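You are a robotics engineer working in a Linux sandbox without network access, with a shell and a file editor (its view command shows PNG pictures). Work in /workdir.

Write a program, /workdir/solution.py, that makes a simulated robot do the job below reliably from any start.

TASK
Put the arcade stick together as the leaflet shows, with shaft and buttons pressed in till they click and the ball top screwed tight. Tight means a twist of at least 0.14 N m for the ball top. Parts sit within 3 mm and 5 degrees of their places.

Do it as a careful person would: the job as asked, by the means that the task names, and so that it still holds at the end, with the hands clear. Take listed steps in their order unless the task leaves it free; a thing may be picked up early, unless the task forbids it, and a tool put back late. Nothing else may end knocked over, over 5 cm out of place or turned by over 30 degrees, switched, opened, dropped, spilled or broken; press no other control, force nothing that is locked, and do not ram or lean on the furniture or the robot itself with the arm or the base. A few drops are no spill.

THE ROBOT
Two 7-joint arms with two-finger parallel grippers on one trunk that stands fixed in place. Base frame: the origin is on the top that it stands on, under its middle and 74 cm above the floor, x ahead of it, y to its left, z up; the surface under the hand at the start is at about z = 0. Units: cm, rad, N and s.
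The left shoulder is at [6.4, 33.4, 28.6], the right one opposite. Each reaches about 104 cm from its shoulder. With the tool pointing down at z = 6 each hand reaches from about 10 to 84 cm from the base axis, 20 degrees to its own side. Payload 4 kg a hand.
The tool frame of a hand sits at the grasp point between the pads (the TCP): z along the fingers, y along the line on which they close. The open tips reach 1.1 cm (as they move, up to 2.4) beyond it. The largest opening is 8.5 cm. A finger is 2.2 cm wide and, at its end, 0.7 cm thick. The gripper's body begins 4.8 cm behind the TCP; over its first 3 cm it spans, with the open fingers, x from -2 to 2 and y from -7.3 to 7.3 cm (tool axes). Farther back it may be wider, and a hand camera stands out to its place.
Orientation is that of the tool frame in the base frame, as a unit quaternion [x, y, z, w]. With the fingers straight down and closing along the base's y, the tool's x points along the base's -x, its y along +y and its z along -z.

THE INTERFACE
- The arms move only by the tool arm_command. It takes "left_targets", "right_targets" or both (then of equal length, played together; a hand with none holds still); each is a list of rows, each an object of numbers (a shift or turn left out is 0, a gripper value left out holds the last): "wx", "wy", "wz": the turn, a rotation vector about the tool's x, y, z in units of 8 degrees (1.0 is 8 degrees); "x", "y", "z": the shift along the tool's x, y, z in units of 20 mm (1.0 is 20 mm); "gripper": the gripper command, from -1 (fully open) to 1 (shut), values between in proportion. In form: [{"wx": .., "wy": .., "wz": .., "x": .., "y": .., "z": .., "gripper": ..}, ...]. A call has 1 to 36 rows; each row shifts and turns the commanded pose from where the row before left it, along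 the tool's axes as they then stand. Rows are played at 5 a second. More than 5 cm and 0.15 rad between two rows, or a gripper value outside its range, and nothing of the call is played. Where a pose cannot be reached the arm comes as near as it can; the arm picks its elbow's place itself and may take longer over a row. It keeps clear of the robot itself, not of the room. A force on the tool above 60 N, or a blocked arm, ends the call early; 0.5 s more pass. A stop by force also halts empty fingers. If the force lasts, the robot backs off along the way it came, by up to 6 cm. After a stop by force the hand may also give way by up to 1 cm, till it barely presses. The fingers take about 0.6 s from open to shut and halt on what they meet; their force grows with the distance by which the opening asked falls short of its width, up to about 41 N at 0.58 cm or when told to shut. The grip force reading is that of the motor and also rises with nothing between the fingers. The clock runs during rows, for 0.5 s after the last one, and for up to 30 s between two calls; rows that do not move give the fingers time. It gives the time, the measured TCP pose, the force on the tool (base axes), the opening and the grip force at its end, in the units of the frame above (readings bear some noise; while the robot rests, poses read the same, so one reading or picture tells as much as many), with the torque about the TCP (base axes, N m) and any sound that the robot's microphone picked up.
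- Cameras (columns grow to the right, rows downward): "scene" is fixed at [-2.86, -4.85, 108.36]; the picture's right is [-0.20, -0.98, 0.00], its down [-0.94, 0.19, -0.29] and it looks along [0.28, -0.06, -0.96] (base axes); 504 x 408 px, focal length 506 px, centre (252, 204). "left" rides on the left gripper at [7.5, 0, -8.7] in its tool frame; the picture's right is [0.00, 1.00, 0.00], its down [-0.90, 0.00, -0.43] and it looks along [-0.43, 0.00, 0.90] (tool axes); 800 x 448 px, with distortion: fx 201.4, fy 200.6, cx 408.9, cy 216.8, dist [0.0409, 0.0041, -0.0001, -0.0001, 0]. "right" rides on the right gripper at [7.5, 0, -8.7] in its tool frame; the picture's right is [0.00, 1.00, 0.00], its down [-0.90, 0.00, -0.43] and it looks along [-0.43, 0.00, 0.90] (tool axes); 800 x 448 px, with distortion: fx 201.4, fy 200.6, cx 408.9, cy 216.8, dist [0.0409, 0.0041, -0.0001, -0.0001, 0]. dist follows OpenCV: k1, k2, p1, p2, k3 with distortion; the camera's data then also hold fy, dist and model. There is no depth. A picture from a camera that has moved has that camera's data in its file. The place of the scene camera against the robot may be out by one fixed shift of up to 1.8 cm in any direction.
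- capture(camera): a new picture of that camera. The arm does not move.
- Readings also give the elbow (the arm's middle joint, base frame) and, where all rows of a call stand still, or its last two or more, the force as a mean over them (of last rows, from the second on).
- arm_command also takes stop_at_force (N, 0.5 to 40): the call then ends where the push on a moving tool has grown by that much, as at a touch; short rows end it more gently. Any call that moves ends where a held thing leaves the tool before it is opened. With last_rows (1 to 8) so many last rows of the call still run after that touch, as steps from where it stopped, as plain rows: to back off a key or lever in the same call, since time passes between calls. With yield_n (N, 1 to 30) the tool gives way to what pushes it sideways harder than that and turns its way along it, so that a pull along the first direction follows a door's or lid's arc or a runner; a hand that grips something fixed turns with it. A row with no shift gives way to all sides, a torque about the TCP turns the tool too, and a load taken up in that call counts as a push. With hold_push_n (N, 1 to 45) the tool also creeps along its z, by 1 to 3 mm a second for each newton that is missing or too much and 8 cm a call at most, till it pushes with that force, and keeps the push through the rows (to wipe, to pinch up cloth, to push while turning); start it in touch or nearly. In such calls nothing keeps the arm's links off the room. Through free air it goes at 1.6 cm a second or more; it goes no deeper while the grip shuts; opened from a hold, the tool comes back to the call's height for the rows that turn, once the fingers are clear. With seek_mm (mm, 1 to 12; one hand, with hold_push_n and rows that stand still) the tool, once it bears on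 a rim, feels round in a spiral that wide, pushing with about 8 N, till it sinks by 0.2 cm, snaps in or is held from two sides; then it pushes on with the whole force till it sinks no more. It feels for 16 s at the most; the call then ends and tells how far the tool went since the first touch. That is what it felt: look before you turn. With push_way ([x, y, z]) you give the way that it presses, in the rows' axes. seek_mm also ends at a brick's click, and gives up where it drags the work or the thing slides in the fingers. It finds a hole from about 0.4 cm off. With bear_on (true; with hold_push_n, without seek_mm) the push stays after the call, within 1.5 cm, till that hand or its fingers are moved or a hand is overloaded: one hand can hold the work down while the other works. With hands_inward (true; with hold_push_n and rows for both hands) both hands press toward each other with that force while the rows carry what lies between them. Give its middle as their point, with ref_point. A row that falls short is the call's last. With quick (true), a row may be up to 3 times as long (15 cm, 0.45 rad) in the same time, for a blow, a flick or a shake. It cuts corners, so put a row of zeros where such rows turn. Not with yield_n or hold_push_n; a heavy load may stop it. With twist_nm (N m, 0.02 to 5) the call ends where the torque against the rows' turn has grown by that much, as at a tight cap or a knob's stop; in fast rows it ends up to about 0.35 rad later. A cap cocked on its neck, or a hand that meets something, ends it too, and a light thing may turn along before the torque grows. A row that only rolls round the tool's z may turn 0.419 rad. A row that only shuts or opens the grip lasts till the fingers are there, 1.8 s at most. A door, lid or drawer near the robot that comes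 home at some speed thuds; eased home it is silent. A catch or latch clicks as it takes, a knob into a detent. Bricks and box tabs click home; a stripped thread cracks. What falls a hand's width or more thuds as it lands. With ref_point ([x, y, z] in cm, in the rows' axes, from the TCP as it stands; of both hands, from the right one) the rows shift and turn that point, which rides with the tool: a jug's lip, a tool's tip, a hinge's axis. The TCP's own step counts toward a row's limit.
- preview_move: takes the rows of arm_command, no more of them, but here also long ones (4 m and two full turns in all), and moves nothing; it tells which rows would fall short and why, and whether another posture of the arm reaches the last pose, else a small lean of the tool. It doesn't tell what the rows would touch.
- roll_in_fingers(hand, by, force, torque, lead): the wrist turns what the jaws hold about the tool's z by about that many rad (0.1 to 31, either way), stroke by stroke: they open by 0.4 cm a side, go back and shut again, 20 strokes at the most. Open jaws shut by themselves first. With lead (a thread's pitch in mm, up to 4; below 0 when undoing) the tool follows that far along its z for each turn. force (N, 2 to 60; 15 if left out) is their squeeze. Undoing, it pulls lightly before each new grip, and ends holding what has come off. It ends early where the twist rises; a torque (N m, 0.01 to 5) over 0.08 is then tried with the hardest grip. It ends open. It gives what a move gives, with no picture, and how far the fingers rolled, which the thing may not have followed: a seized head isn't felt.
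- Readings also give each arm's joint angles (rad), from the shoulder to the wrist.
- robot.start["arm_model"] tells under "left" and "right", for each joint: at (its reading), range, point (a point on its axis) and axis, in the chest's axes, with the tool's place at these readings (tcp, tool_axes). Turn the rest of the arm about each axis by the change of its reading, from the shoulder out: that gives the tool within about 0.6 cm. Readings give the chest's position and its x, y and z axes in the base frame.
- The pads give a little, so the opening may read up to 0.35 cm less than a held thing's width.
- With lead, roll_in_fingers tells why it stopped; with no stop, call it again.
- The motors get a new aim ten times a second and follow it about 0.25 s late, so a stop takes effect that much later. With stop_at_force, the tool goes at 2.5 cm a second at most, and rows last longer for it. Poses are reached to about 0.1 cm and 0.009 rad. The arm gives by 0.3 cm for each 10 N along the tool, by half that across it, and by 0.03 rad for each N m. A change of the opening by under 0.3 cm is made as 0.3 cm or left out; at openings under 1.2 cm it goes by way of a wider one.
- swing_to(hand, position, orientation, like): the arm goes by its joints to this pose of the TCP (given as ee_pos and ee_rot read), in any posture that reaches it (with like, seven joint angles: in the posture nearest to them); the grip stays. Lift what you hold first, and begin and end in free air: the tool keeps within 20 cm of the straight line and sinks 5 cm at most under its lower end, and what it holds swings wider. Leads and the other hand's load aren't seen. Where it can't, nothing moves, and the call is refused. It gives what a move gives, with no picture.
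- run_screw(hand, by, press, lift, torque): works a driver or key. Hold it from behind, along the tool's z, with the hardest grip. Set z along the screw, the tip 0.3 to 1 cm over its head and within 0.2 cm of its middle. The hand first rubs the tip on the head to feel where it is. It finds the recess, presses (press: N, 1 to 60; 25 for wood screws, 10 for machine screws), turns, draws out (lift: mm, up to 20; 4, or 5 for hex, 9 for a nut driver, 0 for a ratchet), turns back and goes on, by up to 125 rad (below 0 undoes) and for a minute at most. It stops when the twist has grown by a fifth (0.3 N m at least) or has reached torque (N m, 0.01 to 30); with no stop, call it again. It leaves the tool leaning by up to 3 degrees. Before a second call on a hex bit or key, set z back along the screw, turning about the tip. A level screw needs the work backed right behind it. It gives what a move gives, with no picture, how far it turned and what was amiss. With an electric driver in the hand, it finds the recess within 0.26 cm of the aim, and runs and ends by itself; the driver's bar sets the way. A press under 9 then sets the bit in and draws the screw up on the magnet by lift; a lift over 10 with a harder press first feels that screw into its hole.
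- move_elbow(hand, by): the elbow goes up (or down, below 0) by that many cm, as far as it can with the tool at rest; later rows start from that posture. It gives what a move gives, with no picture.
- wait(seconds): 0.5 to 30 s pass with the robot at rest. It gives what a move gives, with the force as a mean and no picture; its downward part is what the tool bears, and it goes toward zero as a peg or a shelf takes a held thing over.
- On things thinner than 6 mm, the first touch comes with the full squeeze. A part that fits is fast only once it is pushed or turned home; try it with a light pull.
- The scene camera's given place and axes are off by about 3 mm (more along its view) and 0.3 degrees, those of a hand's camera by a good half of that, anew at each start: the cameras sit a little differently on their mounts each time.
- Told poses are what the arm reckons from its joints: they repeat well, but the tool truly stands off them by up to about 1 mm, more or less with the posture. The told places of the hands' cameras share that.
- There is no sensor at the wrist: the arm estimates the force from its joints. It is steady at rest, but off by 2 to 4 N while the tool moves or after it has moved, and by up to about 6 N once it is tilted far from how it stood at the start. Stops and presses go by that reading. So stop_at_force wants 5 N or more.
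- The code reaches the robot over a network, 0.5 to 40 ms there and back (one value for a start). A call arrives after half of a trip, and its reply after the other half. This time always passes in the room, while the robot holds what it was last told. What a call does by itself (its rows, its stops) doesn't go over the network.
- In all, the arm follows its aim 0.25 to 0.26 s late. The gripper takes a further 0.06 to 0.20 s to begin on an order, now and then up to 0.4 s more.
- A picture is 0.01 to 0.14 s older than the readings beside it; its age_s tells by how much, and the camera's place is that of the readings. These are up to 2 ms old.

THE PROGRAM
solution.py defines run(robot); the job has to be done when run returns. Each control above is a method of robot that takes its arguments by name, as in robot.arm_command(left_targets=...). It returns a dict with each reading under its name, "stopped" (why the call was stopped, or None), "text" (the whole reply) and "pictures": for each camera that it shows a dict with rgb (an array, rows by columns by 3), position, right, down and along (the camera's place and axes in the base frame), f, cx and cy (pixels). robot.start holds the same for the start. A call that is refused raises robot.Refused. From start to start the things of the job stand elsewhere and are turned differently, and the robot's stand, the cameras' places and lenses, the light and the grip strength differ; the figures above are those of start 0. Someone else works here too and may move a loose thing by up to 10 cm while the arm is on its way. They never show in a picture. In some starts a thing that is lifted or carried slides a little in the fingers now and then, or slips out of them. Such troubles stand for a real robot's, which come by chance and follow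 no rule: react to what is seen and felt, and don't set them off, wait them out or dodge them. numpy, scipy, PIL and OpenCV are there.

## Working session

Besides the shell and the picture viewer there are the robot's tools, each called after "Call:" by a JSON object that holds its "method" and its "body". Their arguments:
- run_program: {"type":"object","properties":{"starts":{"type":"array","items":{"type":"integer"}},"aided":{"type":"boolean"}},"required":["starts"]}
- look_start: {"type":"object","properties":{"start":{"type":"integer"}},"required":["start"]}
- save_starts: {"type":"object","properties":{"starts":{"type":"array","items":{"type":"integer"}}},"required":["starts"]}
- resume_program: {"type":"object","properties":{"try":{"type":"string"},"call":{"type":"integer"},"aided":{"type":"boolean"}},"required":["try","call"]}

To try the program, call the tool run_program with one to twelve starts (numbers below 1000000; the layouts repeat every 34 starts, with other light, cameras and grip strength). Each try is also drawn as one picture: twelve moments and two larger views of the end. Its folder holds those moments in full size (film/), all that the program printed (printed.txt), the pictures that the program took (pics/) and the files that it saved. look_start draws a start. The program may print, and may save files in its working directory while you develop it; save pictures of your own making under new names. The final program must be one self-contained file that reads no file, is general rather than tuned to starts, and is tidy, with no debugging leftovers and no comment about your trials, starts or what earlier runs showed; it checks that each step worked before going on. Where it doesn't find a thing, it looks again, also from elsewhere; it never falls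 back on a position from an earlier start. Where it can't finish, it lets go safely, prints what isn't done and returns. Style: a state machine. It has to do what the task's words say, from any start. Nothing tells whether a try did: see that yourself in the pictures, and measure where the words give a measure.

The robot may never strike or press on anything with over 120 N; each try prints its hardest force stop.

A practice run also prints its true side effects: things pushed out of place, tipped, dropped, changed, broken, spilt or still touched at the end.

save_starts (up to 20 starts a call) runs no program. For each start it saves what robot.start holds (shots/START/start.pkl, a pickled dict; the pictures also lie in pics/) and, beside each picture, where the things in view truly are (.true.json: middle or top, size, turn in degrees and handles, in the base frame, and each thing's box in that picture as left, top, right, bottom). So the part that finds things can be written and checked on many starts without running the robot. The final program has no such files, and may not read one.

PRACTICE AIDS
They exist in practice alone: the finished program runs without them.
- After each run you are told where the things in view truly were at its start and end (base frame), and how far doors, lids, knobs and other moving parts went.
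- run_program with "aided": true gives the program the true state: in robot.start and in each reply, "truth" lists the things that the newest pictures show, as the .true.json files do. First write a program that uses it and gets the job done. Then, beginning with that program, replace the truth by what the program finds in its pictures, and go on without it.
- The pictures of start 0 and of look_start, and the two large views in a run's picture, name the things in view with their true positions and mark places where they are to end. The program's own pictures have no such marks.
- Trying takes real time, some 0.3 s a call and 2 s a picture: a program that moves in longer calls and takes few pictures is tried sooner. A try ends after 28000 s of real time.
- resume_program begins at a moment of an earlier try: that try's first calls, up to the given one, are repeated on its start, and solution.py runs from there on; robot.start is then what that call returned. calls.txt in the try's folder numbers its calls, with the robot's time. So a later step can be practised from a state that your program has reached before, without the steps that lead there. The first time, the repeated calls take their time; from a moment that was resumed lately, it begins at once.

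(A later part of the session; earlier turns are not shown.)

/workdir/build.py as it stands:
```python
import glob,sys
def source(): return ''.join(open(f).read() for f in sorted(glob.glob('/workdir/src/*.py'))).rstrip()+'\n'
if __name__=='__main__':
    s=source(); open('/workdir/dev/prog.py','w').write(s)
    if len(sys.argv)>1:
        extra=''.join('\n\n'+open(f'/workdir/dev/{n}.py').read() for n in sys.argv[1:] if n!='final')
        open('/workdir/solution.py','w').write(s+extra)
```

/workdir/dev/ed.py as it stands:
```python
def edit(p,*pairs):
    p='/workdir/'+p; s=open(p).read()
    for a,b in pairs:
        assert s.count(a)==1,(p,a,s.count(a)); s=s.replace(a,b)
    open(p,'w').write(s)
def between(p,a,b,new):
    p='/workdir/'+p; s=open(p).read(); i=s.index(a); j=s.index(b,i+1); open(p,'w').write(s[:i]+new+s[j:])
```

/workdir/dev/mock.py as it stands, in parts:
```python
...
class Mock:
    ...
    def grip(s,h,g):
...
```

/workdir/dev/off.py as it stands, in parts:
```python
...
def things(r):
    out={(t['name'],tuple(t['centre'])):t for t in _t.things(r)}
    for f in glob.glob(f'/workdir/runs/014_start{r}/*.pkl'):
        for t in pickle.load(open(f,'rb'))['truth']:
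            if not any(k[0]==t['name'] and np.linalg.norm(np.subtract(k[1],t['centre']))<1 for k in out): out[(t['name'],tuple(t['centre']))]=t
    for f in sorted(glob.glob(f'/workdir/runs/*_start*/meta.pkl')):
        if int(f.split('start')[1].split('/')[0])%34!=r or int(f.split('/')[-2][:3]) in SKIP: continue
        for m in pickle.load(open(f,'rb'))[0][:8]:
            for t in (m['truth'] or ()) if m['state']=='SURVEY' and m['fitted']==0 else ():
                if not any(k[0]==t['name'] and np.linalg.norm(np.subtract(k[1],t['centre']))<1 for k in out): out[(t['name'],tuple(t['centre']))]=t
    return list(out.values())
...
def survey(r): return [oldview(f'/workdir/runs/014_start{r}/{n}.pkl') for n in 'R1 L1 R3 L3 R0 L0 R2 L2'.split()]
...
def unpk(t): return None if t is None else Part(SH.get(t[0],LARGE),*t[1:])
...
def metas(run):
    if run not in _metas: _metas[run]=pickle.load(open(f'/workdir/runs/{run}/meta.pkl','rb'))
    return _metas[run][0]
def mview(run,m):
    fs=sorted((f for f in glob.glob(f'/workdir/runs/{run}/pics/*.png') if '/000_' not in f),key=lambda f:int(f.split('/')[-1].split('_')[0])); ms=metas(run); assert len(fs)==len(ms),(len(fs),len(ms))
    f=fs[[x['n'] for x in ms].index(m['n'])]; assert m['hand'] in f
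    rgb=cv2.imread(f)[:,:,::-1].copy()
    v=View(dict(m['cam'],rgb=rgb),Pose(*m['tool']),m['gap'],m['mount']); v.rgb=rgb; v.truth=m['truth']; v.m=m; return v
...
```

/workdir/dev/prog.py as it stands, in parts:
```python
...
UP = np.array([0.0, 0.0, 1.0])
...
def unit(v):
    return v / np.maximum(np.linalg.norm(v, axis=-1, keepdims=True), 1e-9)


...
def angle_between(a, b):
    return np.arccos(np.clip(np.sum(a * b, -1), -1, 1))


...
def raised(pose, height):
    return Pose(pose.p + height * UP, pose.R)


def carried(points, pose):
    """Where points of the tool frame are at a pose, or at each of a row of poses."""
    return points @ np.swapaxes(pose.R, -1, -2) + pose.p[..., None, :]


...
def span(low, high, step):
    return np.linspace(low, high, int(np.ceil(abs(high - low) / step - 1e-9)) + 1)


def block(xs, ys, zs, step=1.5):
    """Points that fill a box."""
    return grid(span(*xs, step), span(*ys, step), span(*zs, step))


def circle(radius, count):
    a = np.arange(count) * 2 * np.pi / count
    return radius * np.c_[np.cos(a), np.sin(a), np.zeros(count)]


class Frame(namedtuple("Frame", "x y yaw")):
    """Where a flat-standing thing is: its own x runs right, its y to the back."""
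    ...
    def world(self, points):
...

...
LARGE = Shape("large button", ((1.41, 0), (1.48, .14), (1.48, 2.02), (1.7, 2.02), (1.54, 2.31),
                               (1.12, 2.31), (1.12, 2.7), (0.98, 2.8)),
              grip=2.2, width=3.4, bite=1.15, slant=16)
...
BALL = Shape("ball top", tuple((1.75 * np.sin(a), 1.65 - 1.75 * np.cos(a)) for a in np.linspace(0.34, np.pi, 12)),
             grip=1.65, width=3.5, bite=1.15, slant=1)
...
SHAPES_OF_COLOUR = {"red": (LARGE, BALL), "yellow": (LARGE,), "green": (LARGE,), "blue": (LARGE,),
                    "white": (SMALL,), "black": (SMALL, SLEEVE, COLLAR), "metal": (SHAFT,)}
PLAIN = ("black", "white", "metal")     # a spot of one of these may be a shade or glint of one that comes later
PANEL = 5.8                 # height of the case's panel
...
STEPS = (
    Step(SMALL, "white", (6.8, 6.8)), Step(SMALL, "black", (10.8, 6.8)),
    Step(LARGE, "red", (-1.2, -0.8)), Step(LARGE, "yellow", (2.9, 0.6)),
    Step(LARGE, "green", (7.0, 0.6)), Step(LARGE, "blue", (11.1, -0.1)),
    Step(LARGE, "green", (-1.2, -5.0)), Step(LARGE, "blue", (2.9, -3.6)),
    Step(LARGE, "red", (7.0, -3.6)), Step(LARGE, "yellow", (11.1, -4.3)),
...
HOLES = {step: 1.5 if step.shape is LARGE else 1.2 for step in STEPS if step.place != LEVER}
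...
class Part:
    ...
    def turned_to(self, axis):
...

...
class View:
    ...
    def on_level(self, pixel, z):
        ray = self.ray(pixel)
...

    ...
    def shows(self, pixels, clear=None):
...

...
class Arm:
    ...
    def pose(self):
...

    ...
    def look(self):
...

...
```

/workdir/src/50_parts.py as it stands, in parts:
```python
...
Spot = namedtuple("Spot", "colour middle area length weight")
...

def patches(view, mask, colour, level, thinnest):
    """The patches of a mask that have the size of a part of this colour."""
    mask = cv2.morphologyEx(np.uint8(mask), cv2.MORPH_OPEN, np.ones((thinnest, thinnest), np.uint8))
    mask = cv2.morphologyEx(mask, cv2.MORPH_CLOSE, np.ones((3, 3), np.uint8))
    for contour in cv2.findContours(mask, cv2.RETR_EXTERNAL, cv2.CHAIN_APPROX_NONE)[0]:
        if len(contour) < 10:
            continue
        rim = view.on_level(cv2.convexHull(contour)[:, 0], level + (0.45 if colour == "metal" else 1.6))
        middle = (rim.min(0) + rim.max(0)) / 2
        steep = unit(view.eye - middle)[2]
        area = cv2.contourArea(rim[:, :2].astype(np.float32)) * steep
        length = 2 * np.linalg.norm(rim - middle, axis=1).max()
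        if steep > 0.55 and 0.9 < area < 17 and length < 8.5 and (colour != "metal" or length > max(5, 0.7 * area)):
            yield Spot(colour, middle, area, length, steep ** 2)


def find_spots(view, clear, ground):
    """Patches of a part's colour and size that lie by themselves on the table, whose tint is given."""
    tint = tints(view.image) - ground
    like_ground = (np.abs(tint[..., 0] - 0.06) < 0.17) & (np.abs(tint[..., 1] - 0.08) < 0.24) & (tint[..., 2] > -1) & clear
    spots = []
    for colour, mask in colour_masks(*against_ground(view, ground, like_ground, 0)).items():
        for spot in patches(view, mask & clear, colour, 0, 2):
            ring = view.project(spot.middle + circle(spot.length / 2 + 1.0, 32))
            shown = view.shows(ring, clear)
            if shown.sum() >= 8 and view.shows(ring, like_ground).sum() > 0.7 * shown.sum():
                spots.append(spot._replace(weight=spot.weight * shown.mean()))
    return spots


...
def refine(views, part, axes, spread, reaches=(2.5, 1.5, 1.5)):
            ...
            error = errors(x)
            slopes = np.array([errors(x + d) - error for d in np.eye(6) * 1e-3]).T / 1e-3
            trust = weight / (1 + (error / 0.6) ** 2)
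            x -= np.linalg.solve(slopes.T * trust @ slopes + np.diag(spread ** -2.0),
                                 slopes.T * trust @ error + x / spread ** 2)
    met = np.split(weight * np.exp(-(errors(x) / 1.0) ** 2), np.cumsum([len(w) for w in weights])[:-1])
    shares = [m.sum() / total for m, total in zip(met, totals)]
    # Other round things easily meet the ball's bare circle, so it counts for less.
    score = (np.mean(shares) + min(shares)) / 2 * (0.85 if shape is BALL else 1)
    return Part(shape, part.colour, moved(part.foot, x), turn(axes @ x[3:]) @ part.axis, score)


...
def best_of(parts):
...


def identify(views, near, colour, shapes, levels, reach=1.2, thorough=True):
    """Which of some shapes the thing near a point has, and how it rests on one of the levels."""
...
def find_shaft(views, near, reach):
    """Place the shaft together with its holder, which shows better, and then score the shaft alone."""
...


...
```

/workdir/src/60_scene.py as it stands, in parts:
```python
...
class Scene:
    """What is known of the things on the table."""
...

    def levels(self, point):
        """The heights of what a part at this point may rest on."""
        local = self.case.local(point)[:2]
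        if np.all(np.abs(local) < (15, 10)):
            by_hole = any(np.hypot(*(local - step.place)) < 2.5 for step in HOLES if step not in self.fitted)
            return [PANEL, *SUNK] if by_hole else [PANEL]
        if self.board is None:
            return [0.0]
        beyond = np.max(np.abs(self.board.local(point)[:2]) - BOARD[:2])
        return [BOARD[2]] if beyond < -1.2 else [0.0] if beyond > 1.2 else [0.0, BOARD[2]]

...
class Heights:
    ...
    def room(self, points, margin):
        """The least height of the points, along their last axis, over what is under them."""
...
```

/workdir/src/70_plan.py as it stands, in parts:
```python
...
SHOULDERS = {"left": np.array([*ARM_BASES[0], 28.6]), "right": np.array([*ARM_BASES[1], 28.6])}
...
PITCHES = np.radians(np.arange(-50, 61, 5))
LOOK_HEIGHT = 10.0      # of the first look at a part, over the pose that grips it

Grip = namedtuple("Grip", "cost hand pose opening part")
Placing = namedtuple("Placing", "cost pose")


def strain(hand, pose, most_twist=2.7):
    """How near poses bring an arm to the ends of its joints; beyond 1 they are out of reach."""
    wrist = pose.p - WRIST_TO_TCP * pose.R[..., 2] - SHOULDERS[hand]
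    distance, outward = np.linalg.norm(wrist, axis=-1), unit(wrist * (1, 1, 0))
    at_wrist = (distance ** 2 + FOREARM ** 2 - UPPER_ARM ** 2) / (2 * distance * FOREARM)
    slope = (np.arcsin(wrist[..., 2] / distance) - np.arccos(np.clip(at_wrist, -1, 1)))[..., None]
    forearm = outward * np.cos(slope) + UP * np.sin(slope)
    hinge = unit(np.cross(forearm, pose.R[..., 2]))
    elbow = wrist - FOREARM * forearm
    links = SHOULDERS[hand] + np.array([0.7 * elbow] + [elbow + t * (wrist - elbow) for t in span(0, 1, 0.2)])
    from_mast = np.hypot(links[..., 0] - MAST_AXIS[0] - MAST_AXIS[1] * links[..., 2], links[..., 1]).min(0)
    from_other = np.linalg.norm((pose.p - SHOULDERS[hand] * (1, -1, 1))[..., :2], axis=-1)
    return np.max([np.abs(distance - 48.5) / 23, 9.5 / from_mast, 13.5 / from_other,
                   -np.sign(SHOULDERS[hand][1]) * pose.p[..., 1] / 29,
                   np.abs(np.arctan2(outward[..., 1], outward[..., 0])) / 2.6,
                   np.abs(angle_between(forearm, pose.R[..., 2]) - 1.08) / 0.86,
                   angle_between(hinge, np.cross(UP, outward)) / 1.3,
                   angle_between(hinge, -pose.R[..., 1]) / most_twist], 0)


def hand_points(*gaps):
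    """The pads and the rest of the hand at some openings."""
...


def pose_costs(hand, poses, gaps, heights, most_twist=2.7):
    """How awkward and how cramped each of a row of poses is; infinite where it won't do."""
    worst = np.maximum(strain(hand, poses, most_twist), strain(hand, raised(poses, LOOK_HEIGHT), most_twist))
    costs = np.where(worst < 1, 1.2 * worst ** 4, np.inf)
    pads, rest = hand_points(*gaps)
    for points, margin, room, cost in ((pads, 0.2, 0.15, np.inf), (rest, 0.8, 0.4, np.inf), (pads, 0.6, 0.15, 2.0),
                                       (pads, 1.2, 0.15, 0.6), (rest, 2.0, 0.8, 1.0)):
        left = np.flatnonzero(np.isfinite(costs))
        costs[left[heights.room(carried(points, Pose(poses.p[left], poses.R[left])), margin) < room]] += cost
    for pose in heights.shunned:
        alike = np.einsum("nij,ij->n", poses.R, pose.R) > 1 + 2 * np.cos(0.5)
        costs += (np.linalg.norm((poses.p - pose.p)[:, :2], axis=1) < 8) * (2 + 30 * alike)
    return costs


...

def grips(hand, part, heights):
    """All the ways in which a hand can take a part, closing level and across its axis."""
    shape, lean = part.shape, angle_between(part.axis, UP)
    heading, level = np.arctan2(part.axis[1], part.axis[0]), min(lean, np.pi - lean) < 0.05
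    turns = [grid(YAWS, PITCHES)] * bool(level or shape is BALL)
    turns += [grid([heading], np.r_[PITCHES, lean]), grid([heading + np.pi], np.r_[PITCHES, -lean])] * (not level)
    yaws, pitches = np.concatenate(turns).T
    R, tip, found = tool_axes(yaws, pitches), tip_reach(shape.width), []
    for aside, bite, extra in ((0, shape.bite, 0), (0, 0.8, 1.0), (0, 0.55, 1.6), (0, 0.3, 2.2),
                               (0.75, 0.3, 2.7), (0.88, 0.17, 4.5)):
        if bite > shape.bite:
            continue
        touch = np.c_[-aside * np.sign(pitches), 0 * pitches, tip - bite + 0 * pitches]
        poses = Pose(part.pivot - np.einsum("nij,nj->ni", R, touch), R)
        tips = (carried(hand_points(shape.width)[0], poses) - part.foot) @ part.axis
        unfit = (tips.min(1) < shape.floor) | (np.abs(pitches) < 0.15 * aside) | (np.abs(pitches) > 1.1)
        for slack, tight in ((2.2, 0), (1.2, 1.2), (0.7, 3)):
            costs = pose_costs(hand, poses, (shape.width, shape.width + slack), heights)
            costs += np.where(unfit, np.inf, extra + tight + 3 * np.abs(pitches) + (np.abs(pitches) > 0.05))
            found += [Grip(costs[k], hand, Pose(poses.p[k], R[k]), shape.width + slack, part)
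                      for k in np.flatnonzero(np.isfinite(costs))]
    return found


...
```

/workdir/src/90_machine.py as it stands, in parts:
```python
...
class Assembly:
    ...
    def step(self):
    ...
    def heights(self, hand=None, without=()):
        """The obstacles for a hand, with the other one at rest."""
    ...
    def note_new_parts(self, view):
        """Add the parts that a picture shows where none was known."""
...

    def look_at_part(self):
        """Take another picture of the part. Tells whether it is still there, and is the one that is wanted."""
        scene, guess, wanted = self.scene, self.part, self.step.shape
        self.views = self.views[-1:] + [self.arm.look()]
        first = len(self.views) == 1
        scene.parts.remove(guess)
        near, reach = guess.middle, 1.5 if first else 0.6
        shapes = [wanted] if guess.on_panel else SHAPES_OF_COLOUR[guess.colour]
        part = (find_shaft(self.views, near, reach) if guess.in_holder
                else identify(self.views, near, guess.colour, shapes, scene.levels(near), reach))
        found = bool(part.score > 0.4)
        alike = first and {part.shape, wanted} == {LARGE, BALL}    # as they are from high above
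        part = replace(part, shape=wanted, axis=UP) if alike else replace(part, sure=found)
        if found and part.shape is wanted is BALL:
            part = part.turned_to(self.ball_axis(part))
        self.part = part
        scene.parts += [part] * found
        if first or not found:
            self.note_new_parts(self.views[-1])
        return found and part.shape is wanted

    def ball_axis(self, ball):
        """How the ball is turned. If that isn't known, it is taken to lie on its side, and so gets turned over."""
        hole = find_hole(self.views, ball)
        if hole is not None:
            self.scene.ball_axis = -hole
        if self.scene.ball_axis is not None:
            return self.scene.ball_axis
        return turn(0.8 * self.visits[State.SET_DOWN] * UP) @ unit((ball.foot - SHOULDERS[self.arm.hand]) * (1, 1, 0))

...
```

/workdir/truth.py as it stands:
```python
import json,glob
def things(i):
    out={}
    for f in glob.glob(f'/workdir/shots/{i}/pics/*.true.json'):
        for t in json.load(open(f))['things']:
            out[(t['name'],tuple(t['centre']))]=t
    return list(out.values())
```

```bash
cd /workdir; cat dev/ed.py; grep -n "^def \|^[A-Z_]* = \|^class " src/10_head.py; cat src/80_arm.py
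```

```text
def edit(p,*pairs):
    p='/workdir/'+p; s=open(p).read()
    for a,b in pairs:
        assert s.count(a)==1,(p,a,s.count(a)); s=s.replace(a,b)
    open(p,'w').write(s)
def between(p,a,b,new):
    p='/workdir/'+p; s=open(p).read(); i=s.index(a); j=s.index(b,i+1); open(p,'w').write(s[:i]+new+s[j:])
21:UP = np.array([0.0, 0.0, 1.0])
25:def unit(v):
29:def wrap(angle):
33:def angle_between(a, b):
37:def turn(vector):
41:def turn_between(a, b):
45:def axes_about(z, toward=(0.3, 0.5, 0.8)):
51:def tool_axes(yaw, pitch=0.0):
57:def yaw_pitch(R):
61:def raised(pose, height):
65:def carried(points, pose):
70:def grid(*axes):
75:def span(low, high, step):
79:def block(xs, ys, zs, step=1.5):
84:def circle(radius, count):
89:class Frame(namedtuple("Frame", "x y yaw")):
# ------------------------------------------------------------ driving an arm

ROW_KEYS = ("x", "y", "z", "wx", "wy", "wz")
GIVE = 0.06     # how far an arm gives for each newton
HOME_JOINTS = [-0.2, 0.3, 0.0, 1.45, 0.0, 1.45, 1.8]
HOME_HEIGHT = 34.0


class Dropped(Exception):
    """The held part has left the fingers."""


class Blocked(Exception):
    """A move has met something, or falls short."""


class Stuck(Exception):
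    """The job can't be taken any further."""


def rows_through(poses):
    """The rows that lead from the first of some poses through the others."""
    changes = [np.r_[(b.p - a.p) @ a.R / 2, Rotation.from_matrix(a.R.T @ b.R).as_rotvec() / np.radians(8)]
               for a, b in zip(poses, poses[1:])]
    return [dict(zip(ROW_KEYS, change.tolist())) for change in changes or [np.zeros(6)]]


class Link:
    """The robot, with its newest readings and the clicks it has heard."""

    def __init__(self, robot):
        self.robot, self.readings, self.clicks = robot, robot.start, 0

    def call(self, control, **arguments):
        self.readings = getattr(self.robot, control)(**arguments)
        self.clicks += any(sound in str(self.readings.get("heard")) for sound in ("snap", "click"))
        return self.readings

    def play(self, rows, **options):
        """Play rows, given for each hand that is to move. Tells whether they ran to their end."""
        count = max(map(len, rows.values()))
        rows = {hand: some + [{"x": 0.0}] * (count - len(some)) for hand, some in rows.items()}
        for first in range(0, count, 36):
            targets = {f"{hand}_targets": some[first:first + 36] for hand, some in rows.items()}
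            if self.call("arm_command", **targets, **options)["stopped"]:
                return False
        return True


class Arm:
    """One arm with its gripper and its camera."""

    def __init__(self, link, hand):
        self.link, self.hand = link, hand
        self.side = 1 if hand == "left" else -1
        self.home = Pose(np.array([47.0, 42.0 * self.side, HOME_HEIGHT]), tool_axes(self.side * np.pi / 2))
        self.aim = self.pose        # the commanded pose, from which rows are reckoned
        self.goal = self.aim        # where it last set out for
        self.shunned = []           # goals that it didn't get to, within the present step
        self.mount = np.zeros(6)    # how the camera sits off its told place
        self.calibrated = False
        self.ground = None          # the table's tint in this camera
        self.load = None            # the held part, in the tool frame

    def read(self, name):
        return self.link.readings[f"{self.hand}_{name}"]

    @property
    def pose(self):
        return Pose(np.array(self.read("ee_pos"), float), Rotation.from_quat(self.read("ee_rot")).as_matrix())

    @property
    def gap(self):
        return max(float(self.read("finger_gap")), 0.0)

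    def swivelled(self, most):
        return abs(self.read("joint angles")[2]) > most

    def look(self):
        picture = self.link.robot.capture(camera=self.hand)["pictures"][self.hand]
        return View(picture, self.pose, self.gap, self.mount)

    def rows(self, legs, step):
        """The rows that lead along some legs. The aim moves on to their end."""
        poses = [self.aim] + [pose for leg in legs for pose in paced(leg, step)]
        self.aim = poses[-1]
        return rows_through(poses)

    def in_reach(self, legs):
        """Ask the robot whether the arm would get to the end of some legs, clear of the robot itself."""
        poses = [self.aim] + [pose for leg in legs for pose in paced(leg, 4.5)]
        rows = rows_through([poses[k] for k in np.unique(np.linspace(0, len(poses) - 1, 37).round().astype(int))])
        reply = self.link.robot.preview_move(**{f"{self.hand}_targets": rows})
        which, _, why = reply.get(f"{self.hand} hand would fall short", "").partition("(")
        return "would meet" not in why and str(len(rows)) not in re.findall(r"\d+", which)

    def reckon(self):
        """Believe the readings where they differ from the aim by more than the arm's own scatter."""
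        pose = self.pose
        self.aim = Pose(np.where(np.abs(pose.p - self.aim.p) > 0.13, pose.p, self.aim.p),
                        pose.R if turn_between(pose, self.aim) > 0.011 else self.aim.R)

    def play(self, rows, gap=None, **options):
        """Play rows, opening or shutting to a gap on the way. Tells whether they ran to their end."""
        if gap is not None:
            rows[min(2, len(rows) - 1)]["gripper"] = float(np.clip(1 - gap / 4.25, -1, 1))
        ended = self.link.play({self.hand: rows}, **options)
        self.reckon()
        if self.load is not None and (self.gap < 0.4 or "left the tool" in str(self.link.readings["stopped"])):
            raise Dropped
        return ended

    def follow(self, rows, goal, gap=None):
        """Play rows through free air."""
        self.goal = goal
        if (not self.play(rows, gap) or np.linalg.norm(self.pose.p - goal.p) > 1.5
                or np.linalg.norm(self.read("contact_force")) > 16):
            raise Blocked

    def move(self, goal, step=2.5, gap=None):
        self.follow(self.rows([line(self.aim, goal)], step), goal, gap)

    def travel(self, goal, heights, gap=None, then=None):
        """Go to a pose over everything on the table, if it and the pose that is to follow are in reach."""
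        self.goal = goal
        body = [*hand_points(self.gap, self.gap if gap is None else gap), *(self.load.rings() if self.load else ())]
        legs = route(self.hand, self.aim, goal, np.concatenate(body), heights)
        if legs is None or not self.in_reach(legs + [line(goal, then or goal)]):
            raise Blocked
        self.follow(self.rows(legs[:-1], 4.5) + self.rows(legs[-1:], 3.0), goal, gap)
        if self.load is None and self.swivelled(0.7):
            self.link.call("move_elbow", hand=self.hand, by=15)
            self.reckon()

    def settle(self, goal, tolerance):
        """Nudge the aim till the readings lie within a tolerance of a pose, sideways."""
        for _ in range(3):
            error = (goal.p - self.pose.p) * (1, 1, 0)
            if np.abs(error).max() < tolerance:
                break
            self.aim = Pose(goal.p - 0.8 * error + (self.aim.p - goal.p) * UP, self.aim.R)
            self.move(Pose(self.aim.p + 0.8 * error, self.aim.R), 0.5)

    def feel_to(self, z, force, step=0.5):
        """Go straight down or up to a height, but stop at a touch. Tells whether it got there untouched."""
        return self.play(self.rows([line(self.aim, raised(self.aim, z - self.aim.p[2]))], step), stop_at_force=force)

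    def push(self, force, roll=0.0, **options):
        """Press straight down with a force, maybe rolling the tool. The aim stays as much deeper as the arm gives."""
        way = (-UP @ self.aim.R).tolist()
        rows = self.rows([], 1) * 3 + self.rows([line(self.aim, Pose(self.aim.p, self.aim.R @ turn((0, 0, roll))))], 1)
        self.play(rows, hold_push_n=force, push_way=way, **options)
        self.aim = raised(self.aim, -GIVE * max(self.read("contact_force")[2], 0))

    def set_gap(self, gap):
        self.play(self.rows([], 1), gap)

    def swing_home(self):
        """Rise over everything and go to the resting pose by the joints, which also untangles the elbow."""
        if self.aim.p[2] < HOME_HEIGHT - 1:
            self.play(self.rows([line(self.aim, raised(self.aim, HOME_HEIGHT - self.aim.p[2]))], 3.0))
        try:
            self.link.call("swing_to", hand=self.hand, position=self.home.p.tolist(),
                           orientation=Rotation.from_matrix(self.home.R).as_quat().tolist(), like=HOME_JOINTS)
        except self.link.robot.Refused:
            return
        self.aim = self.home
        self.reckon()
```

```bash
cd /workdir/dev; cat > e1.py <<'E'
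from ed import *
between('src/50_parts.py','def patches(','def find_spots(','''def patches(view, mask, colour, level, thinnest):
    """The patches of a mask that have the size of a part of this colour. One of twice that size is cut in two."""
    mask = cv2.morphologyEx(np.uint8(mask), cv2.MORPH_OPEN, np.ones((thinnest, thinnest), np.uint8))
    mask = cv2.morphologyEx(mask, cv2.MORPH_CLOSE, np.ones((3, 3), np.uint8))

    def measured(rim):
        middle = (rim.min(0) + rim.max(0)) / 2
        steep = unit(view.eye - middle)[2]
        area = cv2.contourArea(cv2.convexHull(rim[:, :2].astype(np.float32))) * steep
        return Spot(colour, middle, area, 2 * np.linalg.norm(rim - middle, axis=1).max(), steep ** 2)

    for contour in cv2.findContours(mask, cv2.RETR_EXTERNAL, cv2.CHAIN_APPROX_NONE)[0]:
        if len(contour) < 10:
            continue
        rim = view.on_level(contour[:, 0], level + (0.45 if colour == "metal" else 1.6))
        spots = [measured(rim)]
        if 16 < spots[0].area < 30 and colour not in PLAIN:
            along = np.linalg.svd(rim - rim.mean(0), full_matrices=False)[0][:, 0]
            spots = [measured(rim[along < 0]), measured(rim[along >= 0])]
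        for spot in spots:
            lengths = (max(5, 0.7 * spot.area), 8.5) if colour == "metal" else (0, 8.5)
            if spot.weight > 0.3 and 0.9 < spot.area < 17 and lengths[0] < spot.length < lengths[1]:
                yield spot


''')
edit('src/50_parts.py',
('''            if shown.sum() >= 8 and view.shows(ring, like_ground).sum() > 0.7 * shown.sum():''',
'''            alone = view.shows(ring, like_ground).sum() > (0.7 if colour in PLAIN else 0.5) * shown.sum()
            if alone and shown.sum() >= 8:'''),
('(0.85 if shape is BALL else 1)','(0.92 if shape is BALL else 1)'))
edit('src/60_scene.py',
('''    def levels(self, point):''','''    def misleading(self, view, part):
        """The pixels that can't show a loose part, or that show edges which might be taken for its own."""
        def holes(less):
            return [self.case.world(circle(radius - less, 24) + (*step.place, PANEL)) for step, radius in HOLES.items()]

        if part.on_panel:
            return view.mask(holes(0), 1) & ~view.mask(holes(0.25), 0)
        return view.mask([self.case.world(block((-15, 15), (-10, 10), (PANEL, PANEL), 3))] * (not part.in_holder), 1)

    def levels(self, point):'''))
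edit('src/70_plan.py',
('''LOOK_HEIGHT = 10.0      # of the first look at a part, over the pose that grips it
''','''LOOK_HEIGHT = 10.0      # of the first look at a part, over the pose that grips it
CAMERA = np.array([7.5, 0.0, -8.7])     # in the tool frame
STEEP = 0.42            # seen from nearer to straight above than this, a large button looks like the ball
'''),
('''    pads, rest = hand_points(*gaps)
    for points, margin''','''    costs += 0.3 * np.maximum(22 - from_other_arm(hand, poses), 0)
    pads, rest = hand_points(*gaps)
    for points, margin'''),
('''    from_other = np.linalg.norm((pose.p - SHOULDERS[hand] * (1, -1, 1))[..., :2], axis=-1)
''',''),
('13.5 / from_other,','13.5 / from_other_arm(hand, pose),'),
('''def strain(hand''','''def from_other_arm(hand, pose):
    return np.linalg.norm((pose.p - SHOULDERS[hand] * (1, -1, 1))[..., :2], axis=-1)


def strain(hand'''),
('''def grips(hand, part, heights):''','''def sight_costs(part, poses, heights):
    """How badly a part shows to the camera of a hand that hovers over each of these poses."""
    sights = carried(CAMERA[None], raised(poses, 5)) - part.middle
    hidden = heights.room(part.middle + span(0.15, 0.6, 0.05)[:, None] * sights, 0) < 0
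    unclear = (part.colour == "red" and part.shape is LARGE) * (angle_between(unit(sights[:, 0]), UP) < STEEP)
    return 3 * hidden + 1.5 * unclear


def grips(hand, part, heights):'''),
('''        for slack, tight in''','''        extra = extra + sight_costs(part, poses, heights) + 3 * np.abs(pitches) + (np.abs(pitches) > 0.05)
        for slack, tight in'''),
('extra + tight + 3 * np.abs(pitches) + (np.abs(pitches) > 0.05))','extra + tight)'))
between('src/90_machine.py','    def look_at_part(self):','    def ball_axis(','''    def make_out(self, guess, reach):
        """What the latest pictures show where a part is thought to be."""
        if guess.in_holder:
            return find_shaft(self.views, guess.middle, reach)
        near, view = guess.middle, self.views[-1]
        shapes, levels = [self.step.shape] if guess.on_panel else SHAPES_OF_COLOUR[guess.colour], self.scene.levels(near)
        if len(self.views) > 1 and {LARGE, BALL} == set(shapes) and angle_between(unit(view.eye - near), UP) > STEEP:
            shapes = [identify([view], near, guess.colour, shapes, levels, reach).shape]
        return identify(self.views, near, guess.colour, shapes, levels, reach)

    def look_at_part(self):
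        """Take another picture of the part. Tells whether it is still there, and is the one that is wanted."""
        scene, guess, wanted, view = self.scene, self.part, self.step.shape, self.arm.look()
        view.clear &= ~scene.misleading(view, guess)
        self.views = self.views[-1:] + [view]
        first = len(self.views) == 1
        scene.parts.remove(guess)
        part = self.make_out(guess, 1.5 if first else 0.6)
        if part.score < 0.5 and not first:      # the earlier picture may be wrong, or out of date
            self.views = [view]
            part = best_of([part, self.make_out(guess, 2.0)])
        found = bool(part.score > 0.4)
        alike = first and {part.shape, wanted} == {LARGE, BALL}    # as they are from high above
        part = replace(part, shape=wanted, axis=UP) if alike else replace(part, sure=found)
        if found and part.shape is wanted is BALL:
            part = part.turned_to(self.ball_axis(part))
        self.part = part
        scene.parts += [part] * found
        if first or not found:
            self.note_new_parts(view)
        if not found:
            self.arm.shunned.append(self.grip.pose)
        return found and part.shape is wanted

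''')
E
python e1.py; cat > t34.py <<'E'
from off import *
# replay INSPECT/AIM looks with the present code
import os
runs=[d.split('/')[-1] for a in sys.argv[1:] for d in sorted(glob.glob('/workdir/runs/'+a+'*'))]
class A(Assembly):
    def __init__(s): s.scene=Scene(); s.views=[]
rows=[]
for run in runs:
    a=A(); ms=metas(run)
    for m in ms:
        if m['state'] not in('INSPECT','AIM') or not m['truth']: continue
        sc=a.scene; sc.case=Frame(*m['case']); sc.board=m['board'] and Frame(*m['board']); sc.fitted=list(STEPS[:m['fitted']])
        if m['state']=='INSPECT': a.views=[]
        g=unpk(m['part']); v=mview(run,m); v.clear&=~sc.misleading(v,g); a.views=a.views[-1:]+[v]; first=len(a.views)==1
        p=a.make_out(g,1.5 if first else .6); fb=''
        if p.score<.5 and not first: a.views=[v]; p=best_of([p,a.make_out(g,2.)]); fb='FB'
        T=min(m['truth'],key=lambda t:np.linalg.norm(np.subtract(t['centre'],p.middle))); err=np.linalg.norm((T['centre']-p.middle)[:2])
        same=p.shape.name.split()[0] in T['name'] or first and p.colour=='red'
        tilt=np.degrees(angle_between(p.axis,UP))
        if g.on_panel or err>.45 or not same or p.score<.5 or (abs(tilt-T['tilt'])>12 and p.shape is not BALL and not first):
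            print(run[1:3]+'_'+run[9:],m['n'],m['state'][:3],fb,'P' if g.on_panel else '',p.colour,p.shape.name[:6],'s%.2f tilt %.0f'%(p.score,tilt),'| %s err %.2f dz %.1f tilt %d'%(T['name'][:10],err,p.middle[2]-T['centre'][2],T['tilt']))
E
python t34.py 023
```

```text
23_19 53 AIM FB  black sleeve s0.11 tilt 0 | small arca err 5.42 dz 0.5 tilt 0
23_19 116 INS  P black small  s0.76 tilt 0 | small arca err 0.18 dz -0.0 tilt 0
23_19 119 AIM  P black small  s0.77 tilt 0 | small arca err 0.17 dz -0.0 tilt 0
23_20 130 INS  P yellow large  s0.83 tilt 43 | large arca err 0.15 dz -0.3 tilt 42
23_20 133 AIM  P yellow large  s0.76 tilt 42 | large arca err 0.19 dz 0.1 tilt 42
23_20 136 AIM  P yellow large  s0.61 tilt 53 | large arca err 0.19 dz -0.0 tilt 42
23_20 146 INS  P yellow large  s0.78 tilt 150 | large arca err 0.34 dz -0.5 tilt 40
23_20 149 AIM  P yellow large  s0.67 tilt 153 | large arca err 0.25 dz -0.3 tilt 40
23_20 152 AIM  P yellow large  s0.62 tilt 38 | large arca err 0.10 dz 0.0 tilt 40
23_22 126 AIM FB  red large  s0.08 tilt 0 | large arca err 9.35 dz 0.0 tilt 0
23_22 143 INS   red large  s0.28 tilt 83 | large arca err 1.53 dz -0.3 tilt 136
23_22 220 INS  P green large  s0.78 tilt 0 | large arca err 0.04 dz 0.0 tilt 0
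23_22 223 AIM  P green large  s0.71 tilt 0 | large arca err 0.06 dz 0.0 tilt 0
23_24 74 AIM FB  white small  s0.53 tilt 0 | small arca err 0.13 dz -0.3 tilt 46
23_24 101 INS  P white small  s0.87 tilt 40 | small arca err 0.27 dz -0.3 tilt 39
23_24 104 AIM  P white small  s0.72 tilt 38 | small arca err 0.07 dz 0.2 tilt 39
23_24 175 INS  P red large  s0.80 tilt 0 | ball top err 0.40 dz -0.9 tilt 17
23_24 178 AIM  P red large  s0.65 tilt 150 | ball top err 0.13 dz 0.1 tilt 17
23_24 181 AIM  P red large  s0.71 tilt 147 | ball top err 0.14 dz 0.0 tilt 17
23_24 207 INS  P red large  s0.82 tilt 0 | ball top err 0.29 dz -0.8 tilt 18
23_24 210 AIM  P red large  s0.67 tilt 150 | ball top err 0.03 dz 0.2 tilt 18
23_24 213 AIM  P red large  s0.76 tilt 148 | ball top err 0.25 dz -0.1 tilt 18
23_24 216 AIM  P red large  s0.74 tilt 150 | ball top err 0.07 dz 0.2 tilt 18
23_25 54 INS  P white small  s0.25 tilt 0 | arcade sti err 3.24 dz 2.8 tilt 0
23_25 57 AIM FB P white small  s0.26 tilt 152 | arcade sti err 3.87 dz 3.5 tilt 0
23_25 76 INS   white small  s0.46 tilt 83 | small arca err 1.14 dz 0.0 tilt 84
23_25 99 INS   white small  s0.26 tilt 83 | small arca err 1.92 dz 0.0 tilt 84
23_25 118 INS   white small  s0.31 tilt 83 | small arca err 1.70 dz 0.0 tilt 84
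23_25 137 INS   white small  s0.55 tilt 180 | small arca err 1.57 dz 0.1 tilt 84
23_25 150 INS  P white small  s0.34 tilt 150 | arcade sti err 10.20 dz 3.7 tilt 0
23_25 153 INS  P white small  s0.39 tilt 150 | arcade sti err 3.45 dz 3.0 tilt 0
23_25 156 AIM FB P white small  s0.20 tilt 75 | arcade sti err 3.07 dz 4.4 tilt 0
23_25 194 INS   white small  s0.51 tilt 180 | small arca err 1.56 dz 0.1 tilt 84
23_25 207 INS  P white small  s0.38 tilt 83 | large arca err 7.30 dz 5.7 tilt 0
23_25 210 AIM FB P white small  s0.49 tilt 54 | large arca err 7.87 dz 5.6 tilt 0
23_25 213 INS  P white small  s0.31 tilt 40 | arcade sti err 3.30 dz 3.2 tilt 0
23_25 216 AIM FB P white small  s0.34 tilt 37 | arcade sti err 3.18 dz 3.5 tilt 0
23_25 219 AIM FB P white small  s0.45 tilt 150 | arcade sti err 2.01 dz 4.2 tilt 0
23_26 78 INS  P white small  s0.81 tilt 0 | small arca err 0.15 dz -0.0 tilt 0
23_26 81 AIM  P white small  s0.73 tilt 0 | small arca err 0.17 dz 0.0 tilt 0
23_26 126 AIM   red ball t s0.81 tilt 0 | large arca err 0.03 dz 0.3 tilt 0
23_27 76 INS  P black small  s0.30 tilt 40 | arcade sti err 4.91 dz 3.9 tilt 0
23_27 79 AIM FB P black small  s0.36 tilt 150 | arcade sti err 4.55 dz 3.0 tilt 0
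23_27 99 INS  P black small  s0.30 tilt 180 | arcade sti err 4.67 dz 2.8 tilt 0
23_27 102 AIM FB P black small  s0.19 tilt 0 | arcade sti err 5.41 dz 4.3 tilt 0
23_27 212 INS  P black small  s0.77 tilt 40 | small arca err 0.31 dz -0.3 tilt 47
23_27 215 AIM  P black small  s0.64 tilt 40 | small arca err 0.30 dz -0.3 tilt 47
23_27 237 AIM FB  red large  s0.25 tilt 83 | large arca err 6.66 dz 0.2 tilt 0
```

```bash
cd /workdir/dev; python - <<'E'
from ed import *
edit('src/90_machine.py',
('''        found = bool(part.score > 0.4)
''','''        found = bool(part.score > (0.5 if guess.on_panel else 0.4))
'''),
('''        if not found:
            self.arm.shunned.append(self.grip.pose)
        return found and part.shape is wanted
''','''        if found and part.shape is wanted:
            return True
        self.arm.shunned.append(self.grip.pose)     # the next look at this place is to be from elsewhere
        return False
'''))
E
cat t19.py; (python t19.py 023 2>&1 | cut -c1-220 | tail -30)
```

```text
from off import *
from multiprocessing import Pool
def one(run):
    r=int(run.split('start')[1])
    if run.startswith('014'): vs=survey(r); views=([v for v in vs[1::2]],[v for v in vs[0::2]])
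    else:
        ms=metas(run)[:8]; views=tuple([mview(run,m) for m in ms if m['hand']==h] for h in ('left','right'))
    sc=Scene(); sc.survey(views); T=things(r%34)
    b=[t for t in T if 'board' in t['name']][0]; sh=[t for t in T if 'lever' in t['name']][0]
    loose=[t for t in T if t['name'].split()[0] in ('large','small','shaft','dust','ball')]
    miss=[t['name'] for t in loose if not any(np.linalg.norm((p.middle-t['centre'])[:2])<1.5 for p in sc.parts)]
    extra=[(p.colour,p.middle.round()[:2].tolist(),round(p.score,1)) for p in sc.parts if not p.in_holder and not any(np.linalg.norm((p.middle-t['centre'])[:2])<1.5 for t in loose)]
    s=[p for p in sc.parts if p.in_holder]
    return '%s shaft %s s%.2f miss %s extra %s'%(run,s and '%.1f'%np.linalg.norm((s[0].middle-sh['centre'])[:2]),s[0].score if s else 0,miss,extra)
if __name__=='__main__':
    runs=sorted(r.split('/')[-1] for p in sys.argv[1:] for r in glob.glob('/workdir/runs/%s_*'%p))
    for o in map(one,runs): print(o)
023_start19 shaft 0.5 s0.45 miss [] extra []
023_start20 shaft 0.1 s0.41 miss [] extra []
023_start21 shaft 0.4 s0.34 miss [] extra []
023_start22 shaft 0.6 s0.35 miss [] extra []
023_start24 shaft 0.3 s0.34 miss [] extra []
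023_start25 shaft 0.1 s0.37 miss [] extra []
023_start26 shaft 0.4 s0.36 miss [] extra []
023_start27 shaft 0.8 s0.37 miss [] extra []
```

```bash
cd /workdir/dev; cat > t35.py <<'E'
from off import *
# every survey of some runs against the truth of its pictures
def one(run):
    ms=metas(run); S=[m for m in ms if m['state']=='SURVEY']; sc=Scene(); out=[]
    for i in range(0,len(S)-7,8):
        g=S[i:i+8]; views=tuple([mview(run,m) for m in g if m['hand']==h] for h in ('left','right'))
        sc.fitted=list(STEPS[:g[0]['fitted']]); sc.shaft_taken=len(sc.fitted)>10
        if sc.survey(views) is None: out.append('none'); continue
        T={(t['name'],tuple(np.round(t['centre']))):t for m in g for t in m['truth'] or ()}.values()
        loose=[t for t in T if t['name'].split()[0] in ('large','small','shaft','dust','ball') and t['centre'][2]<4.5]
        miss=[(t['name'][:5],t['centre'][:2],t['tilt']) for t in loose if not any(np.linalg.norm((p.middle-t['centre'])[:2])<1.6 for p in sc.parts)]
        extra=[(p.colour,p.middle.round()[:2].tolist(),round(float(p.score),1)) for p in sc.parts if not p.in_holder and not any(np.linalg.norm((p.middle-t['centre'])[:2])<1.6 for t in loose)]
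        if miss or extra: out.append('#%d miss %s extra %s'%(g[0]['n'],miss,extra))
    return run+' %d surveys '%(len(S)//8)+'\n   '.join(out)
if __name__=='__main__':
    from multiprocessing import Pool
    runs=sorted(r.split('/')[-1] for p in sys.argv[1:] for r in glob.glob('/workdir/runs/%s*'%p))
    import os
    for o in map(one,runs): print(o,flush=True)
E
python t35.py 023 022 2>&1 | cut -c1-200
```

```text
022_start12 1 surveys 
022_start13 2 surveys 
022_start14 1 surveys 
022_start15 1 surveys 
022_start16 2 surveys 
022_start17 3 surveys #208 miss [] extra [('yellow', [42.0, -51.0], 2.1), ('green', [39.0, -59.0], 1.9), ('red', [35.0, 15.0], 1.8), ('red', [36.0, -35.0], 2.3), ('black', [16.0, 9.0], 1.9), ('black',
022_start18 2 surveys 
022_start2 4 surveys #38 miss [('small', [64.3, 28.2], 0)] extra []
022_start23 1 surveys 
022_start3 1 surveys 
022_start4 1 surveys 
022_start7 4 surveys #5 miss [] extra [('black', [27.0, -22.0], 0.4)]
023_start19 2 surveys 
023_start20 3 surveys 
023_start21 2 surveys 
023_start22 2 surveys 
023_start24 8 surveys 
023_start25 7 surveys 
023_start26 1 surveys 
023_start27 6 surveys 
```

```bash
cd /workdir; sed -i 's/^STOP_AFTER = .*/STOP_AFTER = 99/; s/^DROP = .*/DROP = 0.0/' dev/wrap.py; python build.py wrap; cd dev; timeout 400 python mock.py 0 19 22 7 2>&1 | tail -5; cd ..; sed -i 's/^SKIP_TO = .*/SKIP_TO = 10/; s/^DROP = .*/DROP = 0.6/' dev/wrap.py; python build.py wrap
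```

```text
19 OK  14 t377 strain 0.99 cpu 22 [] 0sur 2set 
22 OK  14 t431 strain 1.00 cpu 20 [] 0sur 6set 8set 11set 13set 
7 OK  14 t389 strain 0.99 cpu 20 [] 0sur 5set 
```

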